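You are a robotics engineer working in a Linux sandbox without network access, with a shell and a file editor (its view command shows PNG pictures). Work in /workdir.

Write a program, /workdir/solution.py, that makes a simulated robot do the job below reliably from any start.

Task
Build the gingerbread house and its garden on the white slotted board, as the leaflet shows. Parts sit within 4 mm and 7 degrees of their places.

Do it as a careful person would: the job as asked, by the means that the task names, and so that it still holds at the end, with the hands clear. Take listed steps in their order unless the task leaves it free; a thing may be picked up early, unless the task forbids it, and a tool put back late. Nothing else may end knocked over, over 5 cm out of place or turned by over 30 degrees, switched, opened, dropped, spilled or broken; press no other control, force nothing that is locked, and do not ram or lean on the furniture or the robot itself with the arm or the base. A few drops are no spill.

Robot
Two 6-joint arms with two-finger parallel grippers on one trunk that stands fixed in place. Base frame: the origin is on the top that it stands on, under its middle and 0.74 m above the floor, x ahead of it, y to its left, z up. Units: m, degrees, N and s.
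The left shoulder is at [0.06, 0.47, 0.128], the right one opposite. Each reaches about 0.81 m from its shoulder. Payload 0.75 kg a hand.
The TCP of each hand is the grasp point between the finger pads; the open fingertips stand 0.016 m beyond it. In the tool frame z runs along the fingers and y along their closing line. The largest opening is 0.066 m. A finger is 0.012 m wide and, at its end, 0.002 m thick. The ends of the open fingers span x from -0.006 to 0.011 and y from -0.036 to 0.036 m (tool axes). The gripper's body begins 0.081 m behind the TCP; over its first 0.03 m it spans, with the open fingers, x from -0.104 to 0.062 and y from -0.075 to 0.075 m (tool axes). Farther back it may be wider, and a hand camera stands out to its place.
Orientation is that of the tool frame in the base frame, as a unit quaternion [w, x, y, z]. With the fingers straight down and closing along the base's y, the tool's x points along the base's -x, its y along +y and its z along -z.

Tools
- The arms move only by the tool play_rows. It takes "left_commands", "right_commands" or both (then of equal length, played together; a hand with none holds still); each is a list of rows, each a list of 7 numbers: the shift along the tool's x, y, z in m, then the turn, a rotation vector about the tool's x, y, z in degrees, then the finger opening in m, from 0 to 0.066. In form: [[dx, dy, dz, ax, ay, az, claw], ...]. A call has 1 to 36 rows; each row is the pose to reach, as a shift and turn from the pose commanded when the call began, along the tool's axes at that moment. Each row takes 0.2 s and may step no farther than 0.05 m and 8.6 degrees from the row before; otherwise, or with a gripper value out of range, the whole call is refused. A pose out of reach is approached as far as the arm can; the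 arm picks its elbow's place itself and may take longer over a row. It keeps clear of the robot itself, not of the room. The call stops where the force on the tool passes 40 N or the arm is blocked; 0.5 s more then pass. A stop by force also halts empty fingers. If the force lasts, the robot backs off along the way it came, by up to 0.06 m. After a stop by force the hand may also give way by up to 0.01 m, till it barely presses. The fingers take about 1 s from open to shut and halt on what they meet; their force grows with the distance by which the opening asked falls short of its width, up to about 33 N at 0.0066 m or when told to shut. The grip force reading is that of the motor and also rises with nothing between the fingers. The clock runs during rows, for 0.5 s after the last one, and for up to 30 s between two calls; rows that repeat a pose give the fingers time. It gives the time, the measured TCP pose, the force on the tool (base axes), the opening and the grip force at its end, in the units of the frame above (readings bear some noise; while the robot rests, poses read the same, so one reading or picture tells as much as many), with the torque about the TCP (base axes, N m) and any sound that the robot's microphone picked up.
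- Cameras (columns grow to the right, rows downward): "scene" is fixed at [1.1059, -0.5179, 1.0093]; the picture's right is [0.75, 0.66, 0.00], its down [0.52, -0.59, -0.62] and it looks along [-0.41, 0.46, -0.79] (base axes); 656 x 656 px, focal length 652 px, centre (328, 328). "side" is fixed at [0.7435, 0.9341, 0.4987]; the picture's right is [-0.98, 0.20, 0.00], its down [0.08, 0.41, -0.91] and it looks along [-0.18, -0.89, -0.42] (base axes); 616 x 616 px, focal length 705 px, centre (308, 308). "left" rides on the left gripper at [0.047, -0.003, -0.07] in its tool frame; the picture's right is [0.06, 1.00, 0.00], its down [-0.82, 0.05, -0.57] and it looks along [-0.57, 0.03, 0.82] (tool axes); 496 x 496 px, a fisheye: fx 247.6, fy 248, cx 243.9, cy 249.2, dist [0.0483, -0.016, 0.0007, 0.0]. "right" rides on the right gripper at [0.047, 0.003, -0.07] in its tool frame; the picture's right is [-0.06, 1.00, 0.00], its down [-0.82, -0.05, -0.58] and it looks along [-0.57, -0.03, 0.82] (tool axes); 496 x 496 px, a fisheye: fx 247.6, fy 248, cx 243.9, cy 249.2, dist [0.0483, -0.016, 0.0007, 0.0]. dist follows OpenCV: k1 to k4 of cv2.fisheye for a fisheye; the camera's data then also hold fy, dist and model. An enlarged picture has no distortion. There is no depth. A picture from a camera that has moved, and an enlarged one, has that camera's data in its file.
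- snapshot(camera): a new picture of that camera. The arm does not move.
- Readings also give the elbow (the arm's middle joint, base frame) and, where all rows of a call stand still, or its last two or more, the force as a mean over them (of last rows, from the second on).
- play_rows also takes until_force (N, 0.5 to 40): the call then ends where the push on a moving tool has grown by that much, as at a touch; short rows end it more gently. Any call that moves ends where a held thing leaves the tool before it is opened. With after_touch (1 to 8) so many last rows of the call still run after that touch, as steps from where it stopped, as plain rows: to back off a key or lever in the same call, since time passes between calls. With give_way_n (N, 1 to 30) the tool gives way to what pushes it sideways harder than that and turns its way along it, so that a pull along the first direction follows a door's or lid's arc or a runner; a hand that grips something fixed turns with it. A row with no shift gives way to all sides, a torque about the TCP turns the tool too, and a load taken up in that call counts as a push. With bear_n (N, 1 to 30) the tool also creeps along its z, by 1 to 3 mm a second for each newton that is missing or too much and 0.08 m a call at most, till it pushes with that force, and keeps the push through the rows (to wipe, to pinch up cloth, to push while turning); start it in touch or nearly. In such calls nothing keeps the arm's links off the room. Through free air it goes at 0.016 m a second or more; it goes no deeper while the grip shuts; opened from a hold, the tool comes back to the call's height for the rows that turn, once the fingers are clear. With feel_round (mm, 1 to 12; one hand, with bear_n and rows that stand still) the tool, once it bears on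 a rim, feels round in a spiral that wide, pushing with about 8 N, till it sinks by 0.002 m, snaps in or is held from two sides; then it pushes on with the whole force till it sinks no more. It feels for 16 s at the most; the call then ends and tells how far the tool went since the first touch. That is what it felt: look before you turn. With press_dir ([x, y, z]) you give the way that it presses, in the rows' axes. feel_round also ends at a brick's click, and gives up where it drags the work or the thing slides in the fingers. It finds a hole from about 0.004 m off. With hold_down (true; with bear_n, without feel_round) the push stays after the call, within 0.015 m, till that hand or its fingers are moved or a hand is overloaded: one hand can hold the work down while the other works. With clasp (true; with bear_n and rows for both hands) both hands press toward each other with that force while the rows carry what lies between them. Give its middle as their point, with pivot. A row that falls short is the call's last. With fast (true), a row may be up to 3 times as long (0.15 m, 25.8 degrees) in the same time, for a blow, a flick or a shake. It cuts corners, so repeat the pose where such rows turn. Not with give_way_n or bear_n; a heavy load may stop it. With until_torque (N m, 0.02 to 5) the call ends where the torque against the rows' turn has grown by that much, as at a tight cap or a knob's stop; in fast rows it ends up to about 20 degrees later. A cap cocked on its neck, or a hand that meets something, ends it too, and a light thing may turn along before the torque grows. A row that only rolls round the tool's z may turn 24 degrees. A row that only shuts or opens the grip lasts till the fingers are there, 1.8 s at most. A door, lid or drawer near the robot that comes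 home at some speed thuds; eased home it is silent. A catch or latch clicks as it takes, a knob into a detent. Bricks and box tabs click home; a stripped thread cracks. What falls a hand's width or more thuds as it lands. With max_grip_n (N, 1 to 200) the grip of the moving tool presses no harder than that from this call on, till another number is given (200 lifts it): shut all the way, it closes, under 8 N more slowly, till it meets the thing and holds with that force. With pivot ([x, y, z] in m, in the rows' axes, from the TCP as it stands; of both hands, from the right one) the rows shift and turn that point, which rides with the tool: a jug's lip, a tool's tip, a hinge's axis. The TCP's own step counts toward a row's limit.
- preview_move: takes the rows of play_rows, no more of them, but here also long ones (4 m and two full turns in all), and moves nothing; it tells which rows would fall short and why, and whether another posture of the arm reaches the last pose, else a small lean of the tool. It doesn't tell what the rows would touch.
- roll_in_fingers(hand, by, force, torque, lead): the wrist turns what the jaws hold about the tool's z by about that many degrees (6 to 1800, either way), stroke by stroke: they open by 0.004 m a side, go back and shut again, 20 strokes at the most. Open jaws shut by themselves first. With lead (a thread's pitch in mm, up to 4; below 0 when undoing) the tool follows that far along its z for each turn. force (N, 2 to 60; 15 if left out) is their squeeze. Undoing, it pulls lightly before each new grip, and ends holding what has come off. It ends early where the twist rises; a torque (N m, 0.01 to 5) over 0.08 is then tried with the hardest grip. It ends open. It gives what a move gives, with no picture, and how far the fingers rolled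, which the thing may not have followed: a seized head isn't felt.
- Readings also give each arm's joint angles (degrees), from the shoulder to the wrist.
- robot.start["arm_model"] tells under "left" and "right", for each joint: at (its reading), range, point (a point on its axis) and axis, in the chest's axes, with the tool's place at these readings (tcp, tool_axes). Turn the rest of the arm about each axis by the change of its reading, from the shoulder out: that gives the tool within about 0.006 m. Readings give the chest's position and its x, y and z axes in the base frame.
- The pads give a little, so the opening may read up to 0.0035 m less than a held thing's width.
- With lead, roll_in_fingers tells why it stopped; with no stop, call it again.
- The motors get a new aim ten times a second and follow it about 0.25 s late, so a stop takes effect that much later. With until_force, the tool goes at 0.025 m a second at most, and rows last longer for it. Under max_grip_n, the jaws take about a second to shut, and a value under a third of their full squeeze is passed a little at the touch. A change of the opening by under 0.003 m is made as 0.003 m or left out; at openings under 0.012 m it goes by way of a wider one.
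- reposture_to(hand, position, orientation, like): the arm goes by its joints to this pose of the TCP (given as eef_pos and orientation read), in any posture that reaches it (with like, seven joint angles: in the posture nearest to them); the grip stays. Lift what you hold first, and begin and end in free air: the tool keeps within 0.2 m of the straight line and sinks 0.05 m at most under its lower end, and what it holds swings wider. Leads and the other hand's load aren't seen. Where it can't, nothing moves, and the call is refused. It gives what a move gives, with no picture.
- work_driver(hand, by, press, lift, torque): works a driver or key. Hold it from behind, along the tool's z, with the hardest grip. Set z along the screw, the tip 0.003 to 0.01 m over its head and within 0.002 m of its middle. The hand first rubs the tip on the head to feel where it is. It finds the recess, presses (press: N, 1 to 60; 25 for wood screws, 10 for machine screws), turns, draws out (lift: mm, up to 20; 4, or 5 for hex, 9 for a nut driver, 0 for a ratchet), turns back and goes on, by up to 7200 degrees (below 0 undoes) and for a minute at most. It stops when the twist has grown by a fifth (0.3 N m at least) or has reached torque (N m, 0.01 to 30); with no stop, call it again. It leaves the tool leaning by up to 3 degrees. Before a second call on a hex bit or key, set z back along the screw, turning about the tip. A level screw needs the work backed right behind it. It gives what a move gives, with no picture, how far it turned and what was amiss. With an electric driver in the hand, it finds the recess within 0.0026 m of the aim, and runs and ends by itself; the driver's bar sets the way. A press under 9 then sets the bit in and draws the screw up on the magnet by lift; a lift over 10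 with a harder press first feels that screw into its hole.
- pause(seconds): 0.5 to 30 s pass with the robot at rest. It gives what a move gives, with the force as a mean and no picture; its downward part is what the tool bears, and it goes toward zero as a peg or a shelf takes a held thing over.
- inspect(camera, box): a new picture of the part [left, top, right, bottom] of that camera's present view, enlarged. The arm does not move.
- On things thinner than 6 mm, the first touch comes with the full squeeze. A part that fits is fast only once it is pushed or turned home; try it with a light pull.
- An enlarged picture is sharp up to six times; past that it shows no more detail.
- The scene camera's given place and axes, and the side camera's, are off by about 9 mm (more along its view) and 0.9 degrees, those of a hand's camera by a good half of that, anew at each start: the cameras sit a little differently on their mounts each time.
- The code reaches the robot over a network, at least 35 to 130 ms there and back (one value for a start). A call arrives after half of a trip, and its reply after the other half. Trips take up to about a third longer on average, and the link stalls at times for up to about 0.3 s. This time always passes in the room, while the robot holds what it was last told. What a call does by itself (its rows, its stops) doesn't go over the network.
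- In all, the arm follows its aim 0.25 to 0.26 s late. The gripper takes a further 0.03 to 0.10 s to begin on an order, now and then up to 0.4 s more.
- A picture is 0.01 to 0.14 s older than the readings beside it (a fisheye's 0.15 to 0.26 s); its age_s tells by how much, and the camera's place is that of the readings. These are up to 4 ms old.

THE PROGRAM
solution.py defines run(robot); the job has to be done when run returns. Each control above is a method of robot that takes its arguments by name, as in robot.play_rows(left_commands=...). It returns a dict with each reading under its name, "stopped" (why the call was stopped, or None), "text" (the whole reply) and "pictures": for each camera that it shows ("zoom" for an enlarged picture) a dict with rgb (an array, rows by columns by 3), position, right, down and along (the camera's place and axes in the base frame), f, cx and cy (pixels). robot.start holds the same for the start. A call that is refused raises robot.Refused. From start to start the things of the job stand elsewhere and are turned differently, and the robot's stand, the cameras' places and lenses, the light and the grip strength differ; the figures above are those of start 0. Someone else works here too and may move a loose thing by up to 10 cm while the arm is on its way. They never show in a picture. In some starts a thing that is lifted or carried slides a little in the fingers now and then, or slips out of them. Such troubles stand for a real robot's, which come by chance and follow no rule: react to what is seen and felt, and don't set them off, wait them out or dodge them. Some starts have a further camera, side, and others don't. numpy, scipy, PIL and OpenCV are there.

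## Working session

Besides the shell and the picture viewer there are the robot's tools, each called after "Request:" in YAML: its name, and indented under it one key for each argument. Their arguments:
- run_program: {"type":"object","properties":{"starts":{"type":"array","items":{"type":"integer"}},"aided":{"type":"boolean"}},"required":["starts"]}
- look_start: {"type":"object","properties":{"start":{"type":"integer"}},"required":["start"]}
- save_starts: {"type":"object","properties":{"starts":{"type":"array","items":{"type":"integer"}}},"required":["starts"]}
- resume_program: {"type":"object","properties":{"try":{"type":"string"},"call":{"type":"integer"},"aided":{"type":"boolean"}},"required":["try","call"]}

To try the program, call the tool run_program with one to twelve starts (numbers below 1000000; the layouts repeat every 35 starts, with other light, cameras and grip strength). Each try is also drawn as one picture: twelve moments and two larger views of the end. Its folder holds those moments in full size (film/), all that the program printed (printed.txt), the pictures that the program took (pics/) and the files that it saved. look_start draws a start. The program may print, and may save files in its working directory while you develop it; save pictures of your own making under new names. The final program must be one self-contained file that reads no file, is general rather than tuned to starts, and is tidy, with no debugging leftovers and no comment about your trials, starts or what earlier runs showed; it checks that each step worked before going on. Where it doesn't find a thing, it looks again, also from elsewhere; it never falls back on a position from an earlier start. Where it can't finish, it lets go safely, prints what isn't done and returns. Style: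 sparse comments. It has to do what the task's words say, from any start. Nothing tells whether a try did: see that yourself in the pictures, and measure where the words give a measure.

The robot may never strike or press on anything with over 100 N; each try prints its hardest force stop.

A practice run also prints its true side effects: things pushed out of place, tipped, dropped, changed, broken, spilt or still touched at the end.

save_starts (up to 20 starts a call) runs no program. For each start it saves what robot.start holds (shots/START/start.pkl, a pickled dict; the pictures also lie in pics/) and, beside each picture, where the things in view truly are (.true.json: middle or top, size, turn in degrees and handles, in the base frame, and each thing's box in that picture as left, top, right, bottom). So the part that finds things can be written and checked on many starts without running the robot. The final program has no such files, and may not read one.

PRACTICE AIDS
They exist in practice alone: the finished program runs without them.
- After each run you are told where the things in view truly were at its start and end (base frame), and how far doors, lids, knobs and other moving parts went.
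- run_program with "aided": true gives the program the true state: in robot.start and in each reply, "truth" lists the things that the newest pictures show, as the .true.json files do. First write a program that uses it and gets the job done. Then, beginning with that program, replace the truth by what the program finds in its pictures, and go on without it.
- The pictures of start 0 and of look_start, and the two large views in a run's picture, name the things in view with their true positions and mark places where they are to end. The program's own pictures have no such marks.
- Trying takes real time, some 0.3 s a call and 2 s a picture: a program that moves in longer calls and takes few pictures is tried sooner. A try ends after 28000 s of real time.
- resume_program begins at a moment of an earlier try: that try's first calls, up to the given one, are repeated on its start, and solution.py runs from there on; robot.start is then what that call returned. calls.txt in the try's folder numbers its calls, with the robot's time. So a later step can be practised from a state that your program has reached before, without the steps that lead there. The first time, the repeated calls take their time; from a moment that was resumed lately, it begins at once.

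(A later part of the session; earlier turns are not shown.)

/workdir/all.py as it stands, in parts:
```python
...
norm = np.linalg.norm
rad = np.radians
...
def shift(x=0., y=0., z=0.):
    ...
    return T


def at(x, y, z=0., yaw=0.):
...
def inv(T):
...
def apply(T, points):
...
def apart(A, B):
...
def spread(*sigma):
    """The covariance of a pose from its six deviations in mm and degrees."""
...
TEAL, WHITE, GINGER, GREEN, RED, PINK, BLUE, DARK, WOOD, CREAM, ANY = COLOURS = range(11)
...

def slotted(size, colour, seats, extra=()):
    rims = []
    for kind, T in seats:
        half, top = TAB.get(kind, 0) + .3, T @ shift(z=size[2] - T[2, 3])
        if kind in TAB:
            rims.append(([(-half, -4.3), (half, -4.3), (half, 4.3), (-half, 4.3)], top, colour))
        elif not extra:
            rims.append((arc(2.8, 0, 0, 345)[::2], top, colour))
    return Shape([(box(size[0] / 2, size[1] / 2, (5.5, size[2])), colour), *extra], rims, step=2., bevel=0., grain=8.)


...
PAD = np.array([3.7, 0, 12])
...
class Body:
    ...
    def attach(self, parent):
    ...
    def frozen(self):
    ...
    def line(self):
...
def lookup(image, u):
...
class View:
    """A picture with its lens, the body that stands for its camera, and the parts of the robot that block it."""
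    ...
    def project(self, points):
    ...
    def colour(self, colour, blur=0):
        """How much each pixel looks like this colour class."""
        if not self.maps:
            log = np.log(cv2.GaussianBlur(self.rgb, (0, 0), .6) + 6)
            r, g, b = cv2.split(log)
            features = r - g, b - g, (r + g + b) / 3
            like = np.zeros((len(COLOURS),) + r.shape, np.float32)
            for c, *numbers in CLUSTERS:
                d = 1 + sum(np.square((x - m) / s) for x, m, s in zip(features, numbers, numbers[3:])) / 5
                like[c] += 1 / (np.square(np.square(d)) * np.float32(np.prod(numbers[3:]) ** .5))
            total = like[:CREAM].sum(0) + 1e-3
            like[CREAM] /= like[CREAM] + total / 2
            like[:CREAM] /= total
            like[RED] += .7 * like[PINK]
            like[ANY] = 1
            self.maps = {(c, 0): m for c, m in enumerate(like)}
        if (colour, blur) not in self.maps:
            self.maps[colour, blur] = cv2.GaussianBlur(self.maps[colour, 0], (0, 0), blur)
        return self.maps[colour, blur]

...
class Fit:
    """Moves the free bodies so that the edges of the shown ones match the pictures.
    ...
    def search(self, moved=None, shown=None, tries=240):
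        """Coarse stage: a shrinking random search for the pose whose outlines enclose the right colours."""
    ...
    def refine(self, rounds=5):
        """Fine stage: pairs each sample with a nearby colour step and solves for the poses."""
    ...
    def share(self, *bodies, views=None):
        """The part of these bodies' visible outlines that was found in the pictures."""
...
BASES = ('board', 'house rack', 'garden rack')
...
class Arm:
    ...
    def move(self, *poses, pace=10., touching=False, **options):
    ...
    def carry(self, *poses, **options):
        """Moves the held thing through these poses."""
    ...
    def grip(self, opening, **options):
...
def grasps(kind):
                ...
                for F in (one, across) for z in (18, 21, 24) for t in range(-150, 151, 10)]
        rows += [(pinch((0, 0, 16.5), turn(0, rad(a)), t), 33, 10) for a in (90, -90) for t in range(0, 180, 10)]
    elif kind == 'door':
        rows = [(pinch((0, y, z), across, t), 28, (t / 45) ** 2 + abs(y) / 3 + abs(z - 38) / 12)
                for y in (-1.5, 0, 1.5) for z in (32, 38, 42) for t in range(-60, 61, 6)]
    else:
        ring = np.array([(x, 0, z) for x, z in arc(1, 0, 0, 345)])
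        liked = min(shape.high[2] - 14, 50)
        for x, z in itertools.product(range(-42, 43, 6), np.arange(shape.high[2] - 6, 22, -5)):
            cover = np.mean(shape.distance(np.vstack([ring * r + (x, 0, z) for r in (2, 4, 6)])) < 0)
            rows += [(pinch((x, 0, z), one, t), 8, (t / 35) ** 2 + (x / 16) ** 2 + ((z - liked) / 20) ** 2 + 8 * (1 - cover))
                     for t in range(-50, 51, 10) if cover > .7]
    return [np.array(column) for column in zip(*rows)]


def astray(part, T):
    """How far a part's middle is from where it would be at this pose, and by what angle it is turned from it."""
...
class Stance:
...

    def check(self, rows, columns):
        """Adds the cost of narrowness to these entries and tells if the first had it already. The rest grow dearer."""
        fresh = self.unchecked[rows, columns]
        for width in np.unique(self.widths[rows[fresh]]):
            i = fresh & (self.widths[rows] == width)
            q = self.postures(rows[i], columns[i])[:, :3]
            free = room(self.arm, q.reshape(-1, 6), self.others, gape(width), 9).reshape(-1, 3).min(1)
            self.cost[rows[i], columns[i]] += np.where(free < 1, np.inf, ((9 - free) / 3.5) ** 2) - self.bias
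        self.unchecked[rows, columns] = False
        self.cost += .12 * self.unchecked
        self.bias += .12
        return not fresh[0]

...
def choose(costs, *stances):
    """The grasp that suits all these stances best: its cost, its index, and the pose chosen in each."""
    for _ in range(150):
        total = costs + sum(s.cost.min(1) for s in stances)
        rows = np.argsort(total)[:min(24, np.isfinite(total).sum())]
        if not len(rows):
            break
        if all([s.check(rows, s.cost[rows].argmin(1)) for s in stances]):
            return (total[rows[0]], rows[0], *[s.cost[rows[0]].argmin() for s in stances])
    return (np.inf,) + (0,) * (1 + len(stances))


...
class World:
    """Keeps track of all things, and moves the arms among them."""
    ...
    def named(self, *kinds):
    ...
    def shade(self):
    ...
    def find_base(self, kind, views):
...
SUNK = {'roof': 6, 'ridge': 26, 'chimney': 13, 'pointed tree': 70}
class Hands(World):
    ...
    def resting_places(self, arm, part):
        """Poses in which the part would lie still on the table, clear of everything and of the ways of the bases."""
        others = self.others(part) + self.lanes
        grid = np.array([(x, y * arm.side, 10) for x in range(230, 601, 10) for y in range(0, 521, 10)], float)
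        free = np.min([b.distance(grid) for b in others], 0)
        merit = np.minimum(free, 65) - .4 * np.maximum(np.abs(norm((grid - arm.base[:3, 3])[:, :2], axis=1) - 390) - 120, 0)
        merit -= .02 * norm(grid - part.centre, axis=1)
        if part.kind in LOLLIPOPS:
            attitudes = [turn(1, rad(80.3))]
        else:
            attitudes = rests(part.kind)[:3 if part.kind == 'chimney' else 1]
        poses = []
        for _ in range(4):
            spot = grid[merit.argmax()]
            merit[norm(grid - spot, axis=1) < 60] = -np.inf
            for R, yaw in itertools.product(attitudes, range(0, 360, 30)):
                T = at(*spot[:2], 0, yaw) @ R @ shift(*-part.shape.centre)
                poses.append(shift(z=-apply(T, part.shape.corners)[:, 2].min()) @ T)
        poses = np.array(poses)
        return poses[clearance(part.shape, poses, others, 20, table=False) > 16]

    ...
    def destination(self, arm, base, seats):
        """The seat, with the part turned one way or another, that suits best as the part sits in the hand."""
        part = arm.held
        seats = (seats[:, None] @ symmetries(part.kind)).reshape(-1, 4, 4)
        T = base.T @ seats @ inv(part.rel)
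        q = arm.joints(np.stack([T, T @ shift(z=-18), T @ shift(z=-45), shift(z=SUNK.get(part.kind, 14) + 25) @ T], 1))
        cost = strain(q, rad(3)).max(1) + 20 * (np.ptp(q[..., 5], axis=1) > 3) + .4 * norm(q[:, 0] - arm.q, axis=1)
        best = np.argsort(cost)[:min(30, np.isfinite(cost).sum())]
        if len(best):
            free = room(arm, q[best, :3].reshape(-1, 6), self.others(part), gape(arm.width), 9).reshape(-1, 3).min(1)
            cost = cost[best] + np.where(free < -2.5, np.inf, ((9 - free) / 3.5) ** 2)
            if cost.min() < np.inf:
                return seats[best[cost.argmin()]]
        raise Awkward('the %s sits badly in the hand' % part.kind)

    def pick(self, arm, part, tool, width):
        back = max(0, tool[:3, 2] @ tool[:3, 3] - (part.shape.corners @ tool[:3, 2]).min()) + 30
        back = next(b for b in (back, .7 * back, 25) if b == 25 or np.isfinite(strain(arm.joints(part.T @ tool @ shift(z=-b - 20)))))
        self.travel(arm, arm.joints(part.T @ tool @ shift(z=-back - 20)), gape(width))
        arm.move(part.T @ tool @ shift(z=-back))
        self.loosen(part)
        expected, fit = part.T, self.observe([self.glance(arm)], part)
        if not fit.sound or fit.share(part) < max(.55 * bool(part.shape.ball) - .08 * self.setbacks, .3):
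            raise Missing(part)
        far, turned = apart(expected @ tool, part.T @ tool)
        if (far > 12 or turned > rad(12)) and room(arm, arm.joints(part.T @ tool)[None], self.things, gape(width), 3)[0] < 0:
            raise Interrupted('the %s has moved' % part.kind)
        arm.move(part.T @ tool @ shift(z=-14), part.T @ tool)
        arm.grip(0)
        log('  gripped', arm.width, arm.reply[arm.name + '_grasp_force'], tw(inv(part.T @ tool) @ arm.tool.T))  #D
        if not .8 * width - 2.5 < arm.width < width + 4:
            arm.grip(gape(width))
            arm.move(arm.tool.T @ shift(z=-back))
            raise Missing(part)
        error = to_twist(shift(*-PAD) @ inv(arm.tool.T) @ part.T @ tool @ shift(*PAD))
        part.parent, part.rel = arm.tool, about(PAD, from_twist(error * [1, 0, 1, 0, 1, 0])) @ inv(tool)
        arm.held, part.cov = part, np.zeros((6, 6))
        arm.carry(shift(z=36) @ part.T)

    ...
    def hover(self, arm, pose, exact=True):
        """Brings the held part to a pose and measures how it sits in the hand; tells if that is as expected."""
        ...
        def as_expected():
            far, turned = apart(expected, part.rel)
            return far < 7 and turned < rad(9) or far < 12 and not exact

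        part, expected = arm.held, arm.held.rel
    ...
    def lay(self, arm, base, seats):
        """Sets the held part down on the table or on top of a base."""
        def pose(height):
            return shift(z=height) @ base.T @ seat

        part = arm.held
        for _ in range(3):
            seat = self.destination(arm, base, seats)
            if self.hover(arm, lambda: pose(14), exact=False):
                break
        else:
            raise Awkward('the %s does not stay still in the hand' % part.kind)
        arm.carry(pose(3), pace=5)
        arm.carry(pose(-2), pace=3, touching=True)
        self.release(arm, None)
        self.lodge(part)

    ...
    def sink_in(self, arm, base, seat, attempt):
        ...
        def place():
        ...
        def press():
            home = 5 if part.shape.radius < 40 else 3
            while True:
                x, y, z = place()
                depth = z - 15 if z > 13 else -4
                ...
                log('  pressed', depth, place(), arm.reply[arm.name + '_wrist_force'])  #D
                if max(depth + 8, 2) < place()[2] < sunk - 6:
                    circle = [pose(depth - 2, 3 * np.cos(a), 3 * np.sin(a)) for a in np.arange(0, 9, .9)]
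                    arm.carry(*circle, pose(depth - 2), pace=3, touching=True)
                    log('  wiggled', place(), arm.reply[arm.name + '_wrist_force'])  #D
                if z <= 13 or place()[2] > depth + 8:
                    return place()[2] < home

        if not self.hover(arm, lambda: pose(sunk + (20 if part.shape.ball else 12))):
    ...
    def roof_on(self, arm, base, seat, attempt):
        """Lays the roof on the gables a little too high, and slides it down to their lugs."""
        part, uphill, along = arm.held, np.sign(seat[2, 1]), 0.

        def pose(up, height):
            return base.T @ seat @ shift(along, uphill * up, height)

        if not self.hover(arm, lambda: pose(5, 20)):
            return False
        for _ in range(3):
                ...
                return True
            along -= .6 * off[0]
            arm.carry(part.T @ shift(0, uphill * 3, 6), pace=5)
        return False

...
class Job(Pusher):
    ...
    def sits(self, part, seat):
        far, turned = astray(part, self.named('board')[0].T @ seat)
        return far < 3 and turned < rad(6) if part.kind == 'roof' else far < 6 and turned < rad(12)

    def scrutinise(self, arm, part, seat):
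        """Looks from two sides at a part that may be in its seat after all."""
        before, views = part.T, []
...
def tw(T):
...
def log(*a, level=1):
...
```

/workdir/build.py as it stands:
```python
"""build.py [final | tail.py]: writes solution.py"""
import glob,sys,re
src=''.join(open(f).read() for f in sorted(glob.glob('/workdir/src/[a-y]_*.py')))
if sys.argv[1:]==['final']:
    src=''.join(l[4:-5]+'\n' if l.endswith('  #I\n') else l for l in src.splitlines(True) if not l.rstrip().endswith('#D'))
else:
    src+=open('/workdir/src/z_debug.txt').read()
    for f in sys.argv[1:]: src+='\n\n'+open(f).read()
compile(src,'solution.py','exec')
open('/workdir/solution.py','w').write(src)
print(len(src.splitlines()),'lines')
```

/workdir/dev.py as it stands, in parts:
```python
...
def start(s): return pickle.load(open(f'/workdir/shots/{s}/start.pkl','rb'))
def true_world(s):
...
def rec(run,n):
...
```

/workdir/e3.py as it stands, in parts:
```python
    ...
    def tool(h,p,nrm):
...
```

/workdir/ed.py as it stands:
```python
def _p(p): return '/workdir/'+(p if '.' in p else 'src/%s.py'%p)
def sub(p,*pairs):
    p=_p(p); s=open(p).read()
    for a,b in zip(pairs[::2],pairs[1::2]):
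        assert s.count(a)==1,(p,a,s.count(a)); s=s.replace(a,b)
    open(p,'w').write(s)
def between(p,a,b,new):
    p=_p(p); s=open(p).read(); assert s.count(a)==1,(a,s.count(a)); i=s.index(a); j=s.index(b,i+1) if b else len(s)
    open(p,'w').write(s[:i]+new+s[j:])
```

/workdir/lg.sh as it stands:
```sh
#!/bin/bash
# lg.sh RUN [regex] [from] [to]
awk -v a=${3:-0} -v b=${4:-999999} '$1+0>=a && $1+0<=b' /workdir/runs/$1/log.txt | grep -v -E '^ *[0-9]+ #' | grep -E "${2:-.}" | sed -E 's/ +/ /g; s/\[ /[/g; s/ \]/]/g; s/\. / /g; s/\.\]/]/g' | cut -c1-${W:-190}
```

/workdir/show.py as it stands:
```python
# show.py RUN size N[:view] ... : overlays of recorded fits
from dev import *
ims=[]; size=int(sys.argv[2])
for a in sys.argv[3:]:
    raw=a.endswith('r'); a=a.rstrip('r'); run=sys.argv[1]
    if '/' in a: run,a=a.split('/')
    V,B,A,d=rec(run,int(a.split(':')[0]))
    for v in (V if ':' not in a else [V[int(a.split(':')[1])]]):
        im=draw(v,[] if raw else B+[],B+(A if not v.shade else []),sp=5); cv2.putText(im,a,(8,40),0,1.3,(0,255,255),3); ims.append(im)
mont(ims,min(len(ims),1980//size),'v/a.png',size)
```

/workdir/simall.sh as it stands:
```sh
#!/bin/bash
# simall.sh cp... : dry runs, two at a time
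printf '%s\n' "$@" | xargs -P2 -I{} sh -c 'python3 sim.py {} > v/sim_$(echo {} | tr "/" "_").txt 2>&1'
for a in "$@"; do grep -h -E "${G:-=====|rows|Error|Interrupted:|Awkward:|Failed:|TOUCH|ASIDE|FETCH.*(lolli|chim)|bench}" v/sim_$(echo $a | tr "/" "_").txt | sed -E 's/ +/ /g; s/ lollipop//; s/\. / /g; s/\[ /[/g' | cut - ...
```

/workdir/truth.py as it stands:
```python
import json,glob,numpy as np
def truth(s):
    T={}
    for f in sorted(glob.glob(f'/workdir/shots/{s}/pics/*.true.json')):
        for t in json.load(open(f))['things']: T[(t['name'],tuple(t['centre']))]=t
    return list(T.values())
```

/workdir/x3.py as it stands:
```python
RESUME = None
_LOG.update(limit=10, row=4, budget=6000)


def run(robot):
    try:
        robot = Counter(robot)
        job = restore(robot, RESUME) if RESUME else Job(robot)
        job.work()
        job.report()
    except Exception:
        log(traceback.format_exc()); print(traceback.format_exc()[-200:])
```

View /workdir/v/a.png

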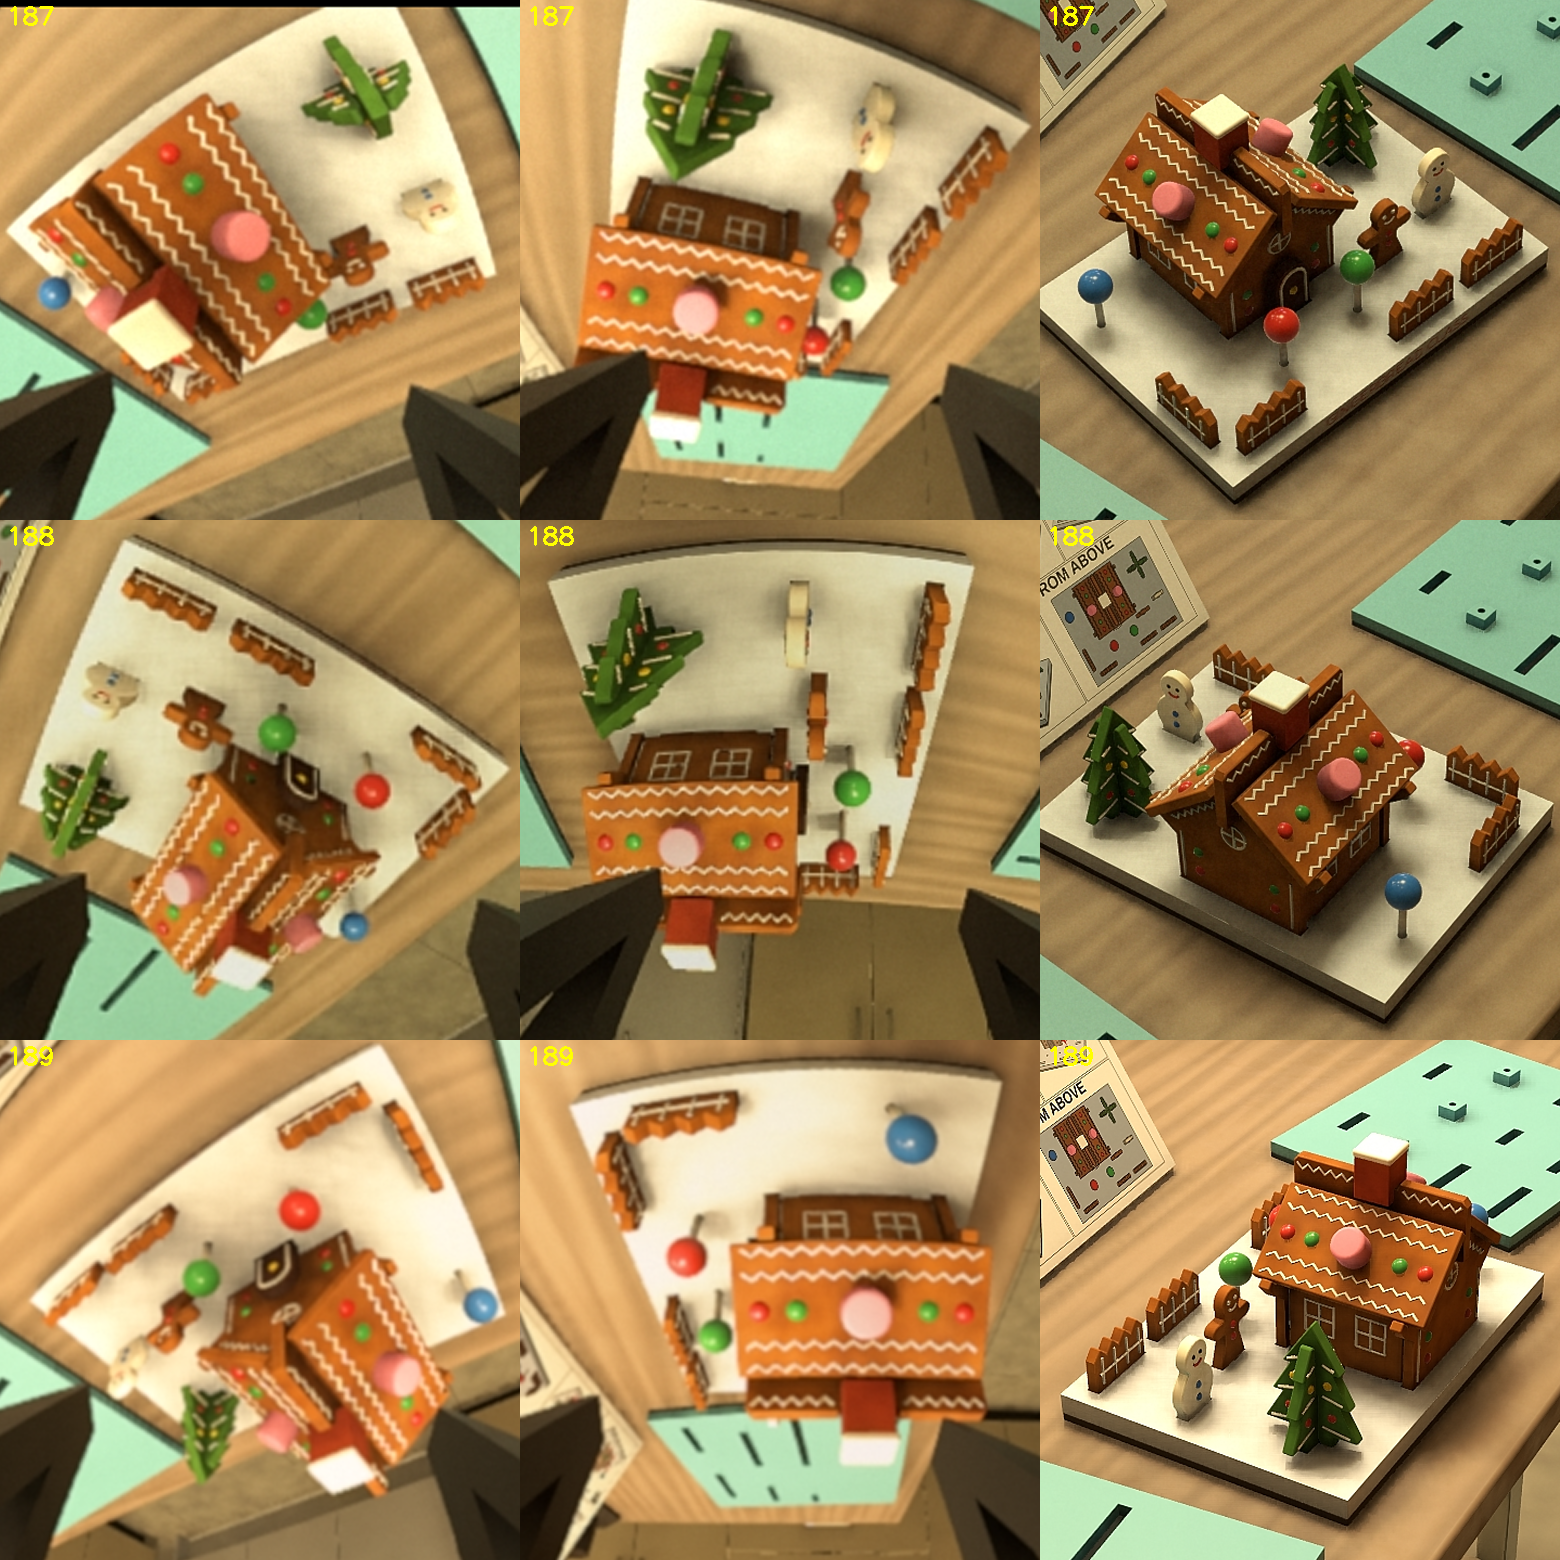

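```bash
cd /workdir && for f in runs/0{19,20,21}*/log.txt; do grep -E 'FETCH|ASIDE|pressed|wiggled' $f | grep -B1 -E 'wiggled|FETCH|ASIDE' | awk -v r=${f:14:3} '/FETCH|ASIDE/{k=$3" "$4} /pressed/{p=$0} /wiggled/{print r,k,p,$0}' | sed -E 's/ +/ /g; s/\[ /[/g; s/\. / /g'; done | cut -c1-170; echo; grep -h RESULT runs/0{20,21}*/log.txt | awk '{k=$3; if ($4!~/^\[/) k=k" "$4; n[k]++; a[k]+=($NF>0); b[k]+=($NF>1); c[k]+=($NF>2)} END{for(k in n) print k,n[k],a[k],b[k],c[k]}'
```

```text
149 chimney 4.84 1582 pressed [-2.17 -3.64 6.66] [-0.2, 0.1, 10.8] 1589 wiggled [-2.96 -3.62 3.36] [-2.3, -2.1, -0.3]
159 chimney 1.20 916 pressed [-2.33 0.22 3.42] [3.8, 0.2, 12.6] 924 wiggled [-2.48 1.05 3.97] [3.4, 2.0, 5.3]
159 chimney 1.20 950 pressed [-1.63 1.1 3.17] [3.6, 1.8, 13.1] 958 wiggled [-1.54 0.88 3.89] [3.0, 1.6, 5.9]
159 chimney 1.20 981 pressed [-1.52 1.26 3.88] [3.0, 1.6, 12.5] 990 wiggled [-1.2 1.07 4.33] [5.7, 3.1, 6.6]
176 chimney 1.11 760 pressed -4 [-2.05 -3.42 5.63] [-0.1, 0.4, 11.1] 765 wiggled [-1.28 -4.15 5.03] [-4.3, -3.9, 9.4]
181 blue lollipop 1574 pressed -4 [1.68 2.69 9.67] [-7.5, 0.4, 20.6] 1581 wiggled [2.79 3.64 9.61] [-2.9, -0.3, 12.9]
187 ridge 2.03 959 pressed -4 [-2.59 0.25 4.12] [2.1, 1.0, 12.8] 968 wiggled [-2.37 -0.18 4.39] [-6.0, -6.4, 6.5]
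191 pointed tree 1367 pressed 19.68 [2.55 -2.56 33.74] [0.3, 0.3, 22.5] 1373 wiggled [5.25 -3.41 33.2 ] [-6.6, 4.9, 18.9]
191 pointed tree 1401 pressed 20.19 [3.92 -3.28 33.31] [0.6, 0.4, 22.4] 1410 wiggled [6.35 -2.75 33.02] [-6.1, 3.5, 17.4]
191 pointed tree 1444 pressed 20.39 [5.31 -1.26 33.25] [-0.6, 1.0, 20.2] 1451 wiggled [5.72 -1.41 33.27] [-7.2, 4.8, 18.8]
191 pointed tree 1486 pressed 9.88 [4.65 0.34 24.02] [-0.7, -0.3, 23.3] 1494 wiggled [5.55 -0.86 24.02] [-8.8, 5.9, 20.7]
191 pointed tree 1531 pressed 10.05 [3.36 -1.33 24.06] [-1.3, 1.2, 24.7] 1538 wiggled [4.37 -0.76 15.57] [-5.3, 3.6, 9.7]
191 pointed tree 1541 pressed 0.57 [5.09 -1.02 14.47] [-7.2, 2.3, 25.2] 1549 wiggled [6.73 -0.95 13.33] [-8.1, 5.8, 19.5]

red lollipop 15 1 0 0
blue lollipop 17 3 2 0
ridge 14 2 1 1
snowman 13 2 2 2
gable 30 1 1 0
fence 52 7 1 0
notched tree 15 1 0 0
chimney 14 2 2 1
pointed tree 14 0 0 0
green lollipop 15 2 0 0
wall 30 1 0 0
roof 28 2 0 0
man 14 2 2 1
door 15 4 1 0
```

```bash
cd /workdir && for f in runs/0{20,21}*/log.txt; do awk '/CHECKPOINT step7/{f=1} /CHECKPOINT step8/{f=0} f&&/touched|pressed|wiggled|RESULT chimney/' $f | sed -E 's/ +/ /g; s/\[ /[/g; s/\. / /g' | python3 -c "
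import sys,re
o=[]
for l in sys.stdin:
    v=re.findall(r'\[(.*?)\]',l); n=['%.1f'%float(x) for x in v[0].split()]
    if 'RESULT' in l: o.append('=%s'%' '.join(n[:5]))
    elif 'touched' in l: o.append('T'+n[2])
    else: o.append('%s(%s F%s)'%(l.split()[1][0],' '.join(n),v[1].split(',')[2].strip()))
print('$f'[14:17],' '.join(o))"; done;  grep -h -E 'FETCH|ASIDE|pressed -4' runs/0{20,21}*/log.txt | awk '/FETCH|ASIDE/{k=$3} /pressed -4/{print k,$0}' | sed -E 's/\[ */[/g; s/ +/ /g' | awk '$1~/red|blue|green|pointed/{z=$7; gsub(/\]/,"",z); s[$1=="pointed"]=s[$1=="pointed"] " " sprintf("%.1f",z)} END{print s[0]; print s[1]}'
```

```text
175 T7.3 p(3.2 -0.5 2.7 F10.9) =3.0 0.2 1.6 1.1 -4.4
176 T7.7 p(-2.0 -3.4 5.6 F11.1) w(-1.3 -4.2 5.0 F9.4) T6.3 p(-1.1 -1.1 -1.8 F9.0) =-1.6 -0.8 1.6 0.9 3.6
177 T6.6 p(0.5 0.7 -1.8 F7.0) =-0.6 1.8 -1.6 1.8 0.0
180 T8.0 p(1.2 0.2 -0.7 F7.6) =0.1 -3.4 2.1 -5.9 -3.9
181 T6.9 p(1.6 0.7 -2.1 F5.6) =0.6 -2.7 1.9 -4.5 -2.5
182 T6.7 p(-0.9 0.2 -2.8 F2.4) =2.2 -3.3 3.2 -4.2 -6.6
183 
195 T7.9 p(0.3 -1.0 0.3 F4.8) =-1.0 0.0 2.3 -0.5 2.8
185 T7.0 p(2.0 -0.3 -0.1 F9.6) =-1.2 -0.8 0.2 -1.8 3.9
186 T3.9 p(0.9 0.5 -1.4 F10.2) =-0.5 0.5 -0.2 0.1 -0.1
187 T7.6 p(1.3 0.8 -1.4 F6.7) =0.9 0.4 -0.4 0.1 -0.3
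188 T7.3 p(-0.8 0.2 -1.3 F9.1) =-0.5 -0.2 -0.5 1.0 -0.1
189 T5.1 p(-0.7 -0.6 -0.5 F5.4) =-1.6 2.8 0.8 6.6 3.5
190 
191 T7.6 p(-1.7 0.1 -0.9 F5.5) =-1.2 -0.2 -0.6 0.1 0.1
193 T8.4 p(1.3 1.3 2.0 F6.7) =2.2 -2.6 3.7 -6.0 -5.6
 -0.6 -0.9 -0.7 -1.3 -0.5 -0.7 0.2 0.2 -0.9 -1.9 -0.6 -0.7 -0.3 -0.7 9.7 -0.6 -0.8 -1.0 -0.7 -0.6 -1.0 -0.6 -0.9 -0.4 -1.0 -0.4 -0.9 -0.6 -0.3 -1.0 -0.8 -0.4 -0.3 -0.4 -1.7 -0.2 -0.8 -1.8 -0.7 -0.8 -1.4 -0.7 -0.6 -0.4 -0.4 -0.1 -1.1 -0.9
 -0.0 -0.1 -0.5 -0.5 -0.4 -0.6 -0.1 -0.5 -0.4 -0.9 -0.2 0.6 -0.4
```

```bash
cd /workdir && grep -B3 'not to be seen' runs/02[01]*/log.txt | grep -E 'observe|TROUBLE' | sed -E 's/ +/ /g' | cut -c6-170; W=150 ./lg.sh 021_start193 'track' | head -12
```

```text
020_start182/log.txt- 392 observe h share 0.30 362 ground 0.30 wider 20 1 3 | tool 0.00/0 [19.8 14.8 -7.6 0.1 1.1 -1.4] rec 24
020_start182/log.txt: 392 TROUBLE slide Interrupted('the board is not to be seen') call 109 at ['slide', 'push']
021_start186/log.txt- 370 observe h share 0.25 170 ground 0.25 wider 20 1 3 | tool 0.00/0 [20.1 -2.8 8.7 0.4 0.1 0.6] rec 16
021_start186/log.txt: 370 TROUBLE slide Interrupted('the board is not to be seen') call 62 at ['slide', 'push']
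021_start193/log.txt-1278 observe h share 0.29 232 ground 0.29 wider 5 1 3 | tool 0.00/0 [-2.2 2.3 -2.6 -0.2 0.9 0.1] rec 68
021_start193/log.txt:1278 TROUBLE slide Interrupted('the board is not to be seen') call 370 at ['slide', 'push']
1045 track board 0.54 0.72 [1.1 2.5 0 0 0 0.1]
1179 track board 0.37 0.59 [1.2 1.5 0 0 0 0.1]
1270 track board 0.25 0.52 [13.8 18.2 0 0 0 1.4]
1290 track board 0.46 0.45 [1.7 0.3 0 0 0 0]
1290 track board 0.46 0.46 [1 0.1 0 0 0 0]
1400 track board 0.55 0.57 [-0.5 -0.6 0 0 0 -0.5]
1432 track board 0.52 0.47 [7 2.1 0 0 0 0.7]
1464 track board 0.55 0.54 [0.1 -0.3 0 0 0 -0.4]
1616 track board 0.54 0.52 [6.9 2.8 0 0 0 -0.6]
2128 track garden rack 0.41 0.56 [6.2 2.8 0 0 0 3.4]
```

```bash
cd /workdir && W=170 ./lg.sh 021_start193 'observe|track|PUSH|TROUBLE|audit' 1195 1470; python3 show.py 021_start193 640 67:1 68 69
```

```text
1199 observe hs share 0.69 1511 | chimney 0.74/218 [2.2 -2.6 3.7 -6 -5.6 -2.8] rec 59
1205 observe h share 0.78 654 rec 60
1212 observe h share 0.78 609 rec 61
1219 observe s share 0.78 1013 rec 62
1225 observe shhsss share 0.81 5501 rec 63
1228 observe shhsss share 0.82 5506 | gable 0.89/90 [-0.2 0.4 0.2 3.2 0.2 0.2] rec 64
1228 audit gable 0.25 87.00 0.89 0.08
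1230 observe shhsss share 0.84 5543 | chimney 0.72/215 [-0.1 1.2 3.8 4 3 0.5] rec 65
1230 audit chimney 0.32 205.00 0.79 0.26
1230 PUSH board [426.5 -159.5 0 0 0 94.8] to [425 190 0 0 0 94] 0.79 ('right', array([-135., 10]), array([0., -14., 0]), array([-5.39, 174.68]))
1246 observe h share 0.99 379 rec 66
1270 track board 0.25 0.52 [13.8 18.2 0 0 0 1.4]
1271 observe hs share 0.74 980 | board 0.62/309 [-2.2 -0.3 0 0 0 -0] rec 67
1271 PUSH board [407.4 16.7 0 0 0 97.6] to [425 190 0 0 0 94] 2.00 ('right', array([-135., 30]), array([-24.3, 2.4, 90.9]), array([4.14, 174.14]))
1278 observe h share 0.29 232 ground 0.29 wider 5 1 3 | tool 0.00/0 [-2.2 2.3 -2.6 -0.2 0.9 0.1] rec 68
1278 TROUBLE slide Interrupted('the board is not to be seen') call 370 at ['slide', 'push']
1290 track board 0.46 0.45 [1.7 0.3 0 0 0 0]
1290 observe s share 0.69 937 rec 69
1290 track board 0.46 0.46 [1 0.1 0 0 0 0]
1291 observe s share 0.70 940 ground 0.82 wider 1 1 3 | board 0.55/160 [1.1 0.1 0 0 0 0] rec 70
1300 observe ssss share 0.80 4198 | board 0.89/909 [-12.4 -1.6 0 0 0 -0.1] rec 71
1301 observe ssss share 0.81 4202 | gable 0.90/71 [0 0.1 0.1 2.5 0.4 0.4] rec 72
1301 audit gable 0.27 68.00 0.92 0.10
1303 observe ssss share 0.83 4229 | chimney 0.85/112 [1.3 -1 1.5 7.3 3.2 0.5] rec 73
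1303 audit chimney 0.16 110.00 0.85 -0.04
1303 PUSH board [410.4 6.6 0 0 0 97.5] to [425 190 0 0 0 94] 1.20 ('right', array([-135., 30]), array([-24.3, 2.4, 90.9]), array([4.66, 183.92]))
1320 observe h share 0.59 229 ground 0.59 wider 5 1 2 | tool 0.00/0 [-1.2 2.4 -1.7 0.5 1.1 0.4] rec 74
1338 observe hs share 0.79 1164 | board 0.77/358 [3.5 0.8 0 0 0 0.2] rec 75
1353 observe h share 0.90 560 | notched tree 0.87/94 [-0.3 -0.2 0.1 -0.4 0.4 -0.1] rec 76
1371 observe hs share 0.73 1368 | notched tree 0.73/156 [-0.9 0.3 0.8 0.2 0.5 0.2] rec 77
1400 track board 0.55 0.57 [-0.5 -0.6 0 0 0 -0.5]
1400 observe hs share 0.72 1754 | notched tree 0.89/123 [-0.5 -0.6 1.1 -0.2 0.5 -0.5] rec 78
1408 observe h share 0.90 368 | pointed tree 0.85/82 [0.1 -0 0 -0.3 -0 -0.3] rec 79
1432 track board 0.52 0.47 [7 2.1 0 0 0 0.7]
1432 observe hs share 0.74 1333 | pointed tree 0.81/304 [0.3 0.3 1.7 0.3 -0.4 -0.3] rec 80
1464 track board 0.55 0.54 [0.1 -0.3 0 0 0 -0.4]
1464 observe hs share 0.70 1703 | pointed tree 0.70/124 [0.6 -0.1 -0.2 -0.4 -0.1 0.4] rec 81
```

View /workdir/v/a.png

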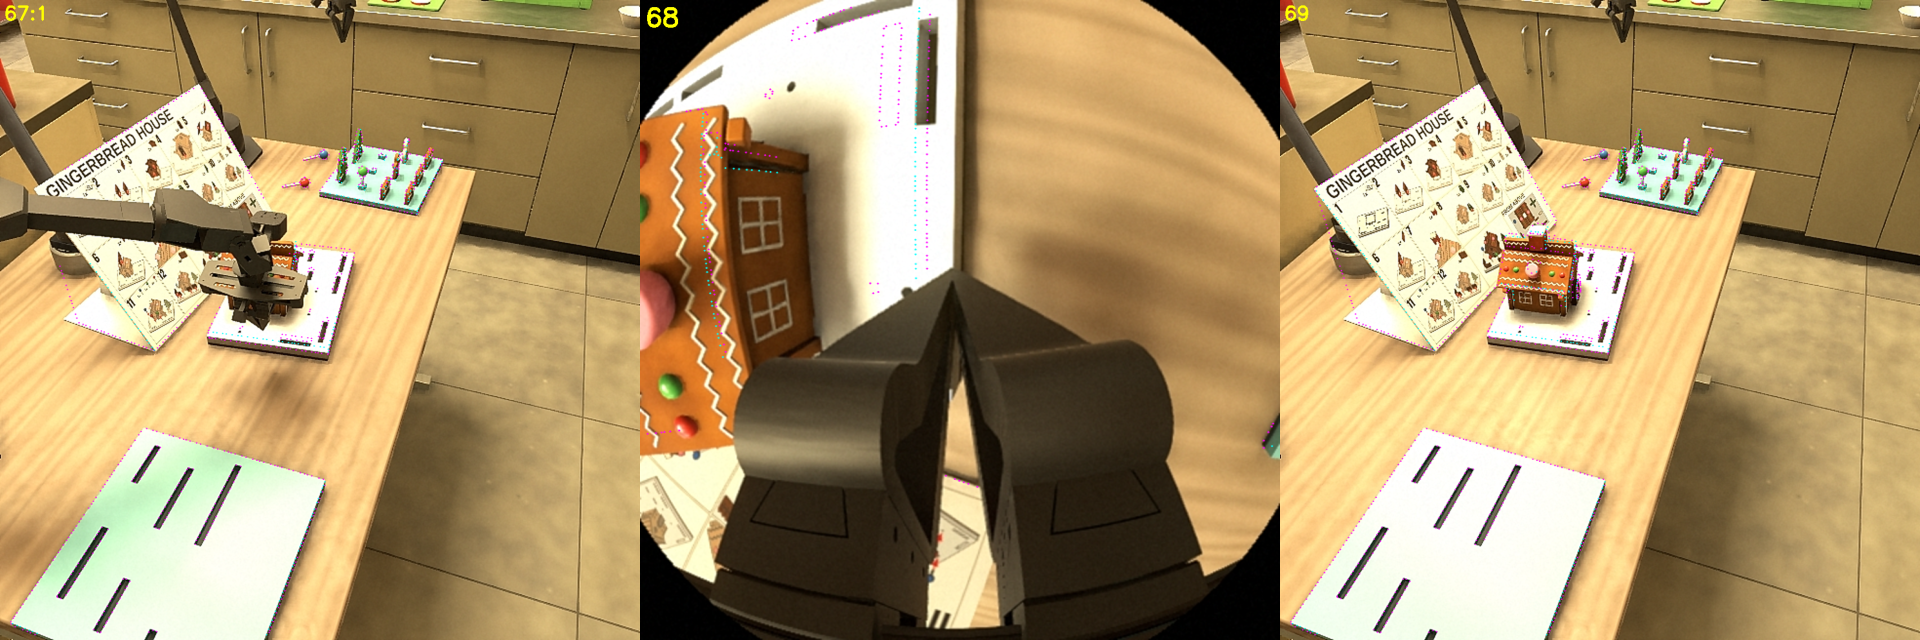

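```bash
cd /workdir && cp -r src src_bak6 && cat > p.py <<'EOF'
from ed import *
sub('a_geom', """def slotted(size, colour, seats, extra=()):
    rims = []
""", """def slotted(size, colour, seats, extra=()):
    rims = [(np.multiply([(-1, -1), (-1, 1), (1, 1), (1, -1)], size[:2]) / 2, shift(z=size[2]), colour)]
""")
sub('e_plan', """        for x, z in itertools.product(range(-42, 43, 6), np.arange(shape.high[2] - 6, 22, -5)):
""", """        places = (-17, 17) if kind == 'pointed tree' else range(-42, 43, 6)
        for x, z in itertools.product(places, np.arange(shape.high[2] - 6, 22, -5)):
""",
"""    def check(self, rows, columns):
""", """    def check(self, rows, columns, haste=.12):
""",
"""        self.cost += .12 * self.unchecked
        self.bias += .12
""", """        self.cost += haste * self.unchecked
        self.bias += haste
""",
"""        if all([s.check(rows, s.cost[rows].argmin(1)) for s in stances]):""",
"""        if all([s.check(rows, s.cost[rows].argmin(1), .05) for s in stances]):""")
sub('g_hands', """            cost = cost[best] + np.where(free < -2.5, np.inf, ((9 - free) / 3.5) ** 2)
""", """            cost = cost[best] + np.where(free < (.5 if part.kind in SUNK else -2.5), np.inf, ((9 - free) / 3.5) ** 2)
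""",
"""        arm.move(part.T @ tool @ shift(z=-14), part.T @ tool)
        arm.grip(0)
""", """        for _ in range(3):
            arm.move(part.T @ tool @ shift(z=-14), part.T @ tool)
            if norm(apply(arm.tool.T, PAD) - apply(part.T @ tool, PAD)) < 2.2:
                break
            log('  again', tw(inv(part.T @ tool) @ arm.tool.T))  #D
        arm.grip(0)
""",
"""            return far < 7 and turned < rad(9) or far < 12 and not exact
""", """            return far < 7 and turned < rad(9) if exact else far < 12 and turned < rad(25)
""",
"""        for _ in range(3):
            seat = self.destination(arm, base, seats)
            if self.hover(arm, lambda: pose(14), exact=False):
""", """        for _ in range(4):
            try:
                seat = self.destination(arm, base, seats)
            except Awkward:
                base, seats = self.table, self.resting_places(arm, part)
                seat = self.destination(arm, base, seats)
            if self.hover(arm, lambda: pose(14), exact=False):
""",
"""            home = 5 if part.shape.radius < 40 else 3
            while True:
""", """            wide, deep = {'ridge': (4.5, 0), 'chimney': (4.5, 2)}.get(part.kind, (3, 3))
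            while True:
""",
"""                if max(depth + 8, 2) < place()[2] < sunk - 6:
                    circle = [pose(depth - 2, 3 * np.cos(a), 3 * np.sin(a)) for a in np.arange(0, 9, .9)]
                    arm.carry(*circle, pose(depth - 2), pace=3, touching=True)
                    log('  wiggled', place(), arm.reply[arm.name + '_wrist_force'])  #D
                if z <= 13 or place()[2] > depth + 8:
                    return place()[2] < home
""", """                caught = place()[2]
                if (depth + 8 if z > 13 else .3) < caught < min(sunk - 5, 12):
                    ring = [pose(caught - 3, wide * np.cos(a), deep * np.sin(a)) for a in np.arange(0, 9, .785)]
                    arm.carry(pose(caught - 3), *ring, pose(caught - 3), pose(depth), pace=2.5, touching=True)
                    log('  wiggled', place(), arm.reply[arm.name + '_wrist_force'])  #D
                if z <= 13 or place()[2] > depth + 8:
                    return place()[2] < min(1.5 + .7 * attempt, 4)
""",
"""        part, uphill, along = arm.held, np.sign(seat[2, 1]), 0.

        def pose(up, height):
            return base.T @ seat @ shift(along, uphill * up, height)
""", """        part, uphill, along, touch = arm.held, np.sign(seat[2, 1]), 0., 0.

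        def pose(up, height):
            return base.T @ seat @ shift(along, uphill * up, touch + height)
""",
"""            along -= .6 * off[0]
""", """            if 1 < off[2] - touch and off[2] < 3.5:
                touch = off[2]
            else:
                along -= .6 * off[0]
""")
sub('i_job', """        far, turned = astray(part, self.named('board')[0].T @ seat)
        return far < 3 and turned < rad(6) if part.kind == 'roof' else far < 6 and turned < rad(12)
""", """        far, turned = astray(part, self.named('board')[0].T @ seat)
        if part.kind == 'ridge' and (far > 4 or abs(part.T[2, 0]) > rad(2)):
            return False
        return far < 3 and turned < rad(6) if part.kind == 'roof' else far < 6 and turned < rad(12)
""")
EOF
python3 p.py && cat > t41.py <<'EOF'
from dev import *
# base tracking from the overview alone, from displaced starts
rng=np.random.default_rng(0)
for run,n,m in [('021_start193',69,71),('021_start193',62,63),('021_start186',None,None),('021_start188',None,None),('021_start185',None,None),('020_start182',None,None)]:
    if n is None:
        N=max(int(f[-7:-4]) for f in glob.glob(f'runs/{run}/rec*.pkl'))
        m=n=next(k for k in range(N,0,-1) if len(rec(run,k)[0])>=5)
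    V=rec(run,n)[0][:1]; _,B,A,d=rec(run,m)
    for b,p in zip(B,d['parents']):
        if p>=0: b.attach(B[p])
    out=[]
    for base in [b for b in B if b.kind in BASES]:
        T=base.T; group=[b for b in B if base in b.line()]; e=[]
        for k in range(10):
            base.T=T@at(*rng.normal(0,10,2),0,rng.normal(0,2))
            f=Fit(V,group,{base:spread(18,18,0,0,0,4)},B).search().refine(); e.append((apart(T,base.T)[0],f.share(*group)))
        base.T=T; e=np.array(e); out.append('%s bad %d share %.2f'%(base.kind,(e[:,0]>3).sum(),np.median(e[:,1])))
    print(run,n,out)
EOF
python3 t41.py; mv src src_new; cp -r src_bak6 src; echo old; python3 t41.py; rm -r src; mv src_new src
```

```text
021_start193 69 ['garden rack bad 0 share 0.83', 'house rack bad 9 share 0.24', 'board bad 0 share 0.83']
021_start193 62 ['garden rack bad 0 share 0.85', 'house rack bad 9 share 0.39', 'board bad 0 share 0.82']
021_start186 118 ['garden rack bad 0 share 0.91', 'house rack bad 0 share 0.90', 'board bad 0 share 0.86']
021_start188 112 ['garden rack bad 0 share 0.80', 'house rack bad 0 share 0.89', 'board bad 0 share 0.73']
021_start185 127 ['garden rack bad 0 share 0.91', 'house rack bad 0 share 0.96', 'board bad 0 share 0.72']
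020_start182 144 ['garden rack bad 0 share 0.86', 'house rack bad 0 share 0.99', 'board bad 0 share 0.82']
old
021_start193 69 ['garden rack bad 0 share 0.72', 'house rack bad 6 share 0.42', 'board bad 10 share 0.45']
021_start193 62 ['garden rack bad 0 share 0.73', 'house rack bad 4 share 0.78', 'board bad 0 share 0.72']
021_start186 118 ['garden rack bad 0 share 0.85', 'house rack bad 0 share 0.85', 'board bad 0 share 0.85']
021_start188 112 ['garden rack bad 0 share 0.80', 'house rack bad 0 share 0.85', 'board bad 0 share 0.68']
021_start185 127 ['garden rack bad 0 share 0.85', 'house rack bad 0 share 0.94', 'board bad 0 share 0.80']
020_start182 144 ['garden rack bad 0 share 0.80', 'house rack bad 0 share 0.99', 'board bad 0 share 0.78']
```

```bash
cd /workdir && cat > t42.py <<'EOF'
from dev import *
V,B,A,d=rec('021_start193',69); v=V[0]
for k in ('house rack','board','garden rack'):
    b=[b for b in B if b.kind==k][0]
    P=apply(b.T,[(x,y,b.shape.high[2]) for x,y in ((70,-70),(70,70),(-70,-20),(-110,90),(100,0))]); u=v.project(P)
    print(k,[(lookup(v.rgb,w[None])[0].astype(int).tolist(),*[round(float(lookup(v.colour(c),w[None])[0]),1) for c in (TEAL,WHITE)]) for w in u])
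EOF
python3 t42.py
```

```text
house rack [([250, 255, 238], 0.0, 1.0), ([253, 253, 246], 0.0, 1.0), ([255, 255, 245], 0.0, 1.0), ([254, 254, 252], 0.0, 0.9), ([254, 254, 241], 0.0, 1.0)]
board [([254, 254, 254], 0.0, 0.9), ([168, 88, 29], 0.0, 0.0), ([121, 101, 71], 0.0, 0.3), ([255, 255, 255], 0.0, 0.9), ([111, 60, 19], 0.0, 0.0)]
garden rack [([246, 234, 186], 0.0, 0.8), ([240, 252, 213], 0.2, 0.8), ([235, 255, 254], 0.1, 0.7), ([40, 22, 8], 0.0, 0.0), ([191, 247, 201], 1.0, 0.0)]
```

```bash
cd /workdir && cat > p.py <<'EOF'
from ed import *
sub('b_vision', """            like[RED] += .7 * like[PINK]
""", """            like[RED] += .7 * like[PINK]
            like[TEAL] += .6 * like[WHITE] * (g > np.log(253))
""")
EOF
python3 p.py; python3 t41.py; cat t33.py | head -40; ls t*.py | tr '\n' ' '
```

```text
021_start193 69 ['garden rack bad 0 share 0.82', 'house rack bad 0 share 0.90', 'board bad 0 share 0.83']
021_start193 62 ['garden rack bad 0 share 0.85', 'house rack bad 0 share 0.91', 'board bad 0 share 0.82']
021_start186 118 ['garden rack bad 0 share 0.91', 'house rack bad 0 share 0.90', 'board bad 0 share 0.86']
021_start188 112 ['garden rack bad 0 share 0.80', 'house rack bad 0 share 0.89', 'board bad 0 share 0.73']
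021_start185 127 ['garden rack bad 0 share 0.91', 'house rack bad 0 share 0.96', 'board bad 0 share 0.72']
020_start182 144 ['garden rack bad 0 share 0.86', 'house rack bad 0 share 0.99', 'board bad 0 share 0.82']
from dev import *
import re,dev
out=[]
def lg(*a,level=1):
    if a[0]=='find': out.append(a[2])
dev.log=lg
runs=sorted(glob.glob('runs/01[89]_*/'))[int(sys.argv[1])::2]
for r in runs:
    L=open(r+'log.txt').read().split('\n'); L=L[:next(i for i,l in enumerate(L) if 'CHECKPOINT survey' in l)]
    kinds=[]; txt=''
    for l in L:
        m=re.match(r' *\d+ +find (.*?) (-?[\d.]+) \[',l)
        if m: kinds.append((m[1],float(m[2])))
        m=re.match(r' *\d+ +seek .* rec (\d+)',l)
        if m:
            if any(v>.75 for k,v in kinds) or '149' in r and m[1] in('8','25','10'):
                V,B,A,d=rec(r[5:-1],int(m[1])); W=World.__new__(World)
                for b,p in zip(B,d['parents']):
                    if p>=0: b.attach(B[p])
                old=[]
                for k,v in kinds[::-1]:
                    if v>.75: old.insert(0,B.pop())
                W.things=B; W.lost=[Body(k,at(500,300 if 'lol' in k else -300)) for k,v in kinds]
                for k,v in kinds:
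                    n=len(W.things); W.find(k,V)
                    e=min([norm(o.centre-W.things[-1].centre) for o in old if o.kind==k]+[99]) if len(W.things)>n else -1
                    txt+=' %s %.2f>%.2f/%d'%(k[:3],v,out[-1],e)
            kinds=[]
    print(r[14:17],txt,flush=True)
t1.py t10.py t11.py t12.py t13.py t14.py t15.py t16.py t17.py t18.py t19.py t2.py t20.py t21.py t22.py t23.py t24.py t25.py t26.py t27.py t28.py t29.py t3.py t30.py t31.py t32.py t33.py t34.py t35.py t36.py t37.py t38.py t39.py t4.py t40.py t41.py t42.py t5.py t6.py t7.py t8.py t9.py top.py truth.py 
```

```bash
cd /workdir && cat > t43.py <<'EOF'
from dev import *
import dev
dev.log=lambda *a,**k:None
class Fake:
    class Refused(Exception): pass
    def __init__(s,n): s.start=start(n)
bad=[]
for n in range(int(sys.argv[1]),40,2):
    W=World(Fake(n)); V=[View(W.robot.start['pictures']['scene'],W.scene,[b.frozen() for b in W.shade()])]
    for k in BASES[::-1]: W.find_base(k,V)
    for t in true_world(n):
        if t.kind in BASES:
            f=W.named(t.kind)
            if not f or apart(f[0].T,t.T)[0]>45 or apart(f[0].T,t.T)[1]>.1: bad.append((n,t.kind,f and np.round(apart(f[0].T,t.T),1)))
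print(bad)
EOF
(python3 t43.py 0 & python3 t43.py 1; wait) 2>&1 | tail -5; G='=====|rows|Error|Interrupted:|Awkward:|Failed:|TOUCH|FETCH (pointed|door|ridge)' ./simall.sh 21 22 23 24
```

```text
[(2, 'garden rack', array([51.1,  0. ]))]
[(5, 'garden rack', array([47.1,  0. ])), (7, 'garden rack', []), (21, 'house rack', array([46.1,  0. ]))]
===== 21
 10 FETCH door 4.56 inf [-0 -1.5 38 ] tilt 18.00
 12 FETCH ridge 2.03 inf [18 0 36.] tilt 0.00
 14 FETCH pointed tree 2.58 inf [17 0 36.] tilt 10.00
rows [3158] [2, 3, 4]
===== 22
 14 FETCH door 3.18 inf [-0 -1.5 38 ] tilt 18.00
 16 FETCH ridge 3.16 inf [18 0 36.] tilt 10.00
 17 FETCH pointed tree 2.58 inf [17 0 36.] tilt 10.00
rows [3388] [13, 0, 3]
===== 23
 12 FETCH door 5.07 inf [-0 -1.5 38 ] tilt 18.00
 14 FETCH ridge 2.03 inf [-18 0 36.] tilt 0.00
 15 FETCH pointed tree 2.58 inf [17 0 36.] tilt 10.00
rows [3012] [4, 0, 12]
===== 24
 11 FETCH door 4.92 inf [0 1.5 38 ] tilt 18.00
 13 FETCH ridge 2.13 inf [18 0 36.] tilt 0.00
 14 FETCH pointed tree 2.58 inf [17 0 36.] tilt 10.00
rows [3280] [3, 8, 3]
```

```bash
cd /workdir && sed -i 's/limit=10, row=4/limit=12, row=5/' x3.py && python3 build.py x3.py
```

```text
2496 lines
```

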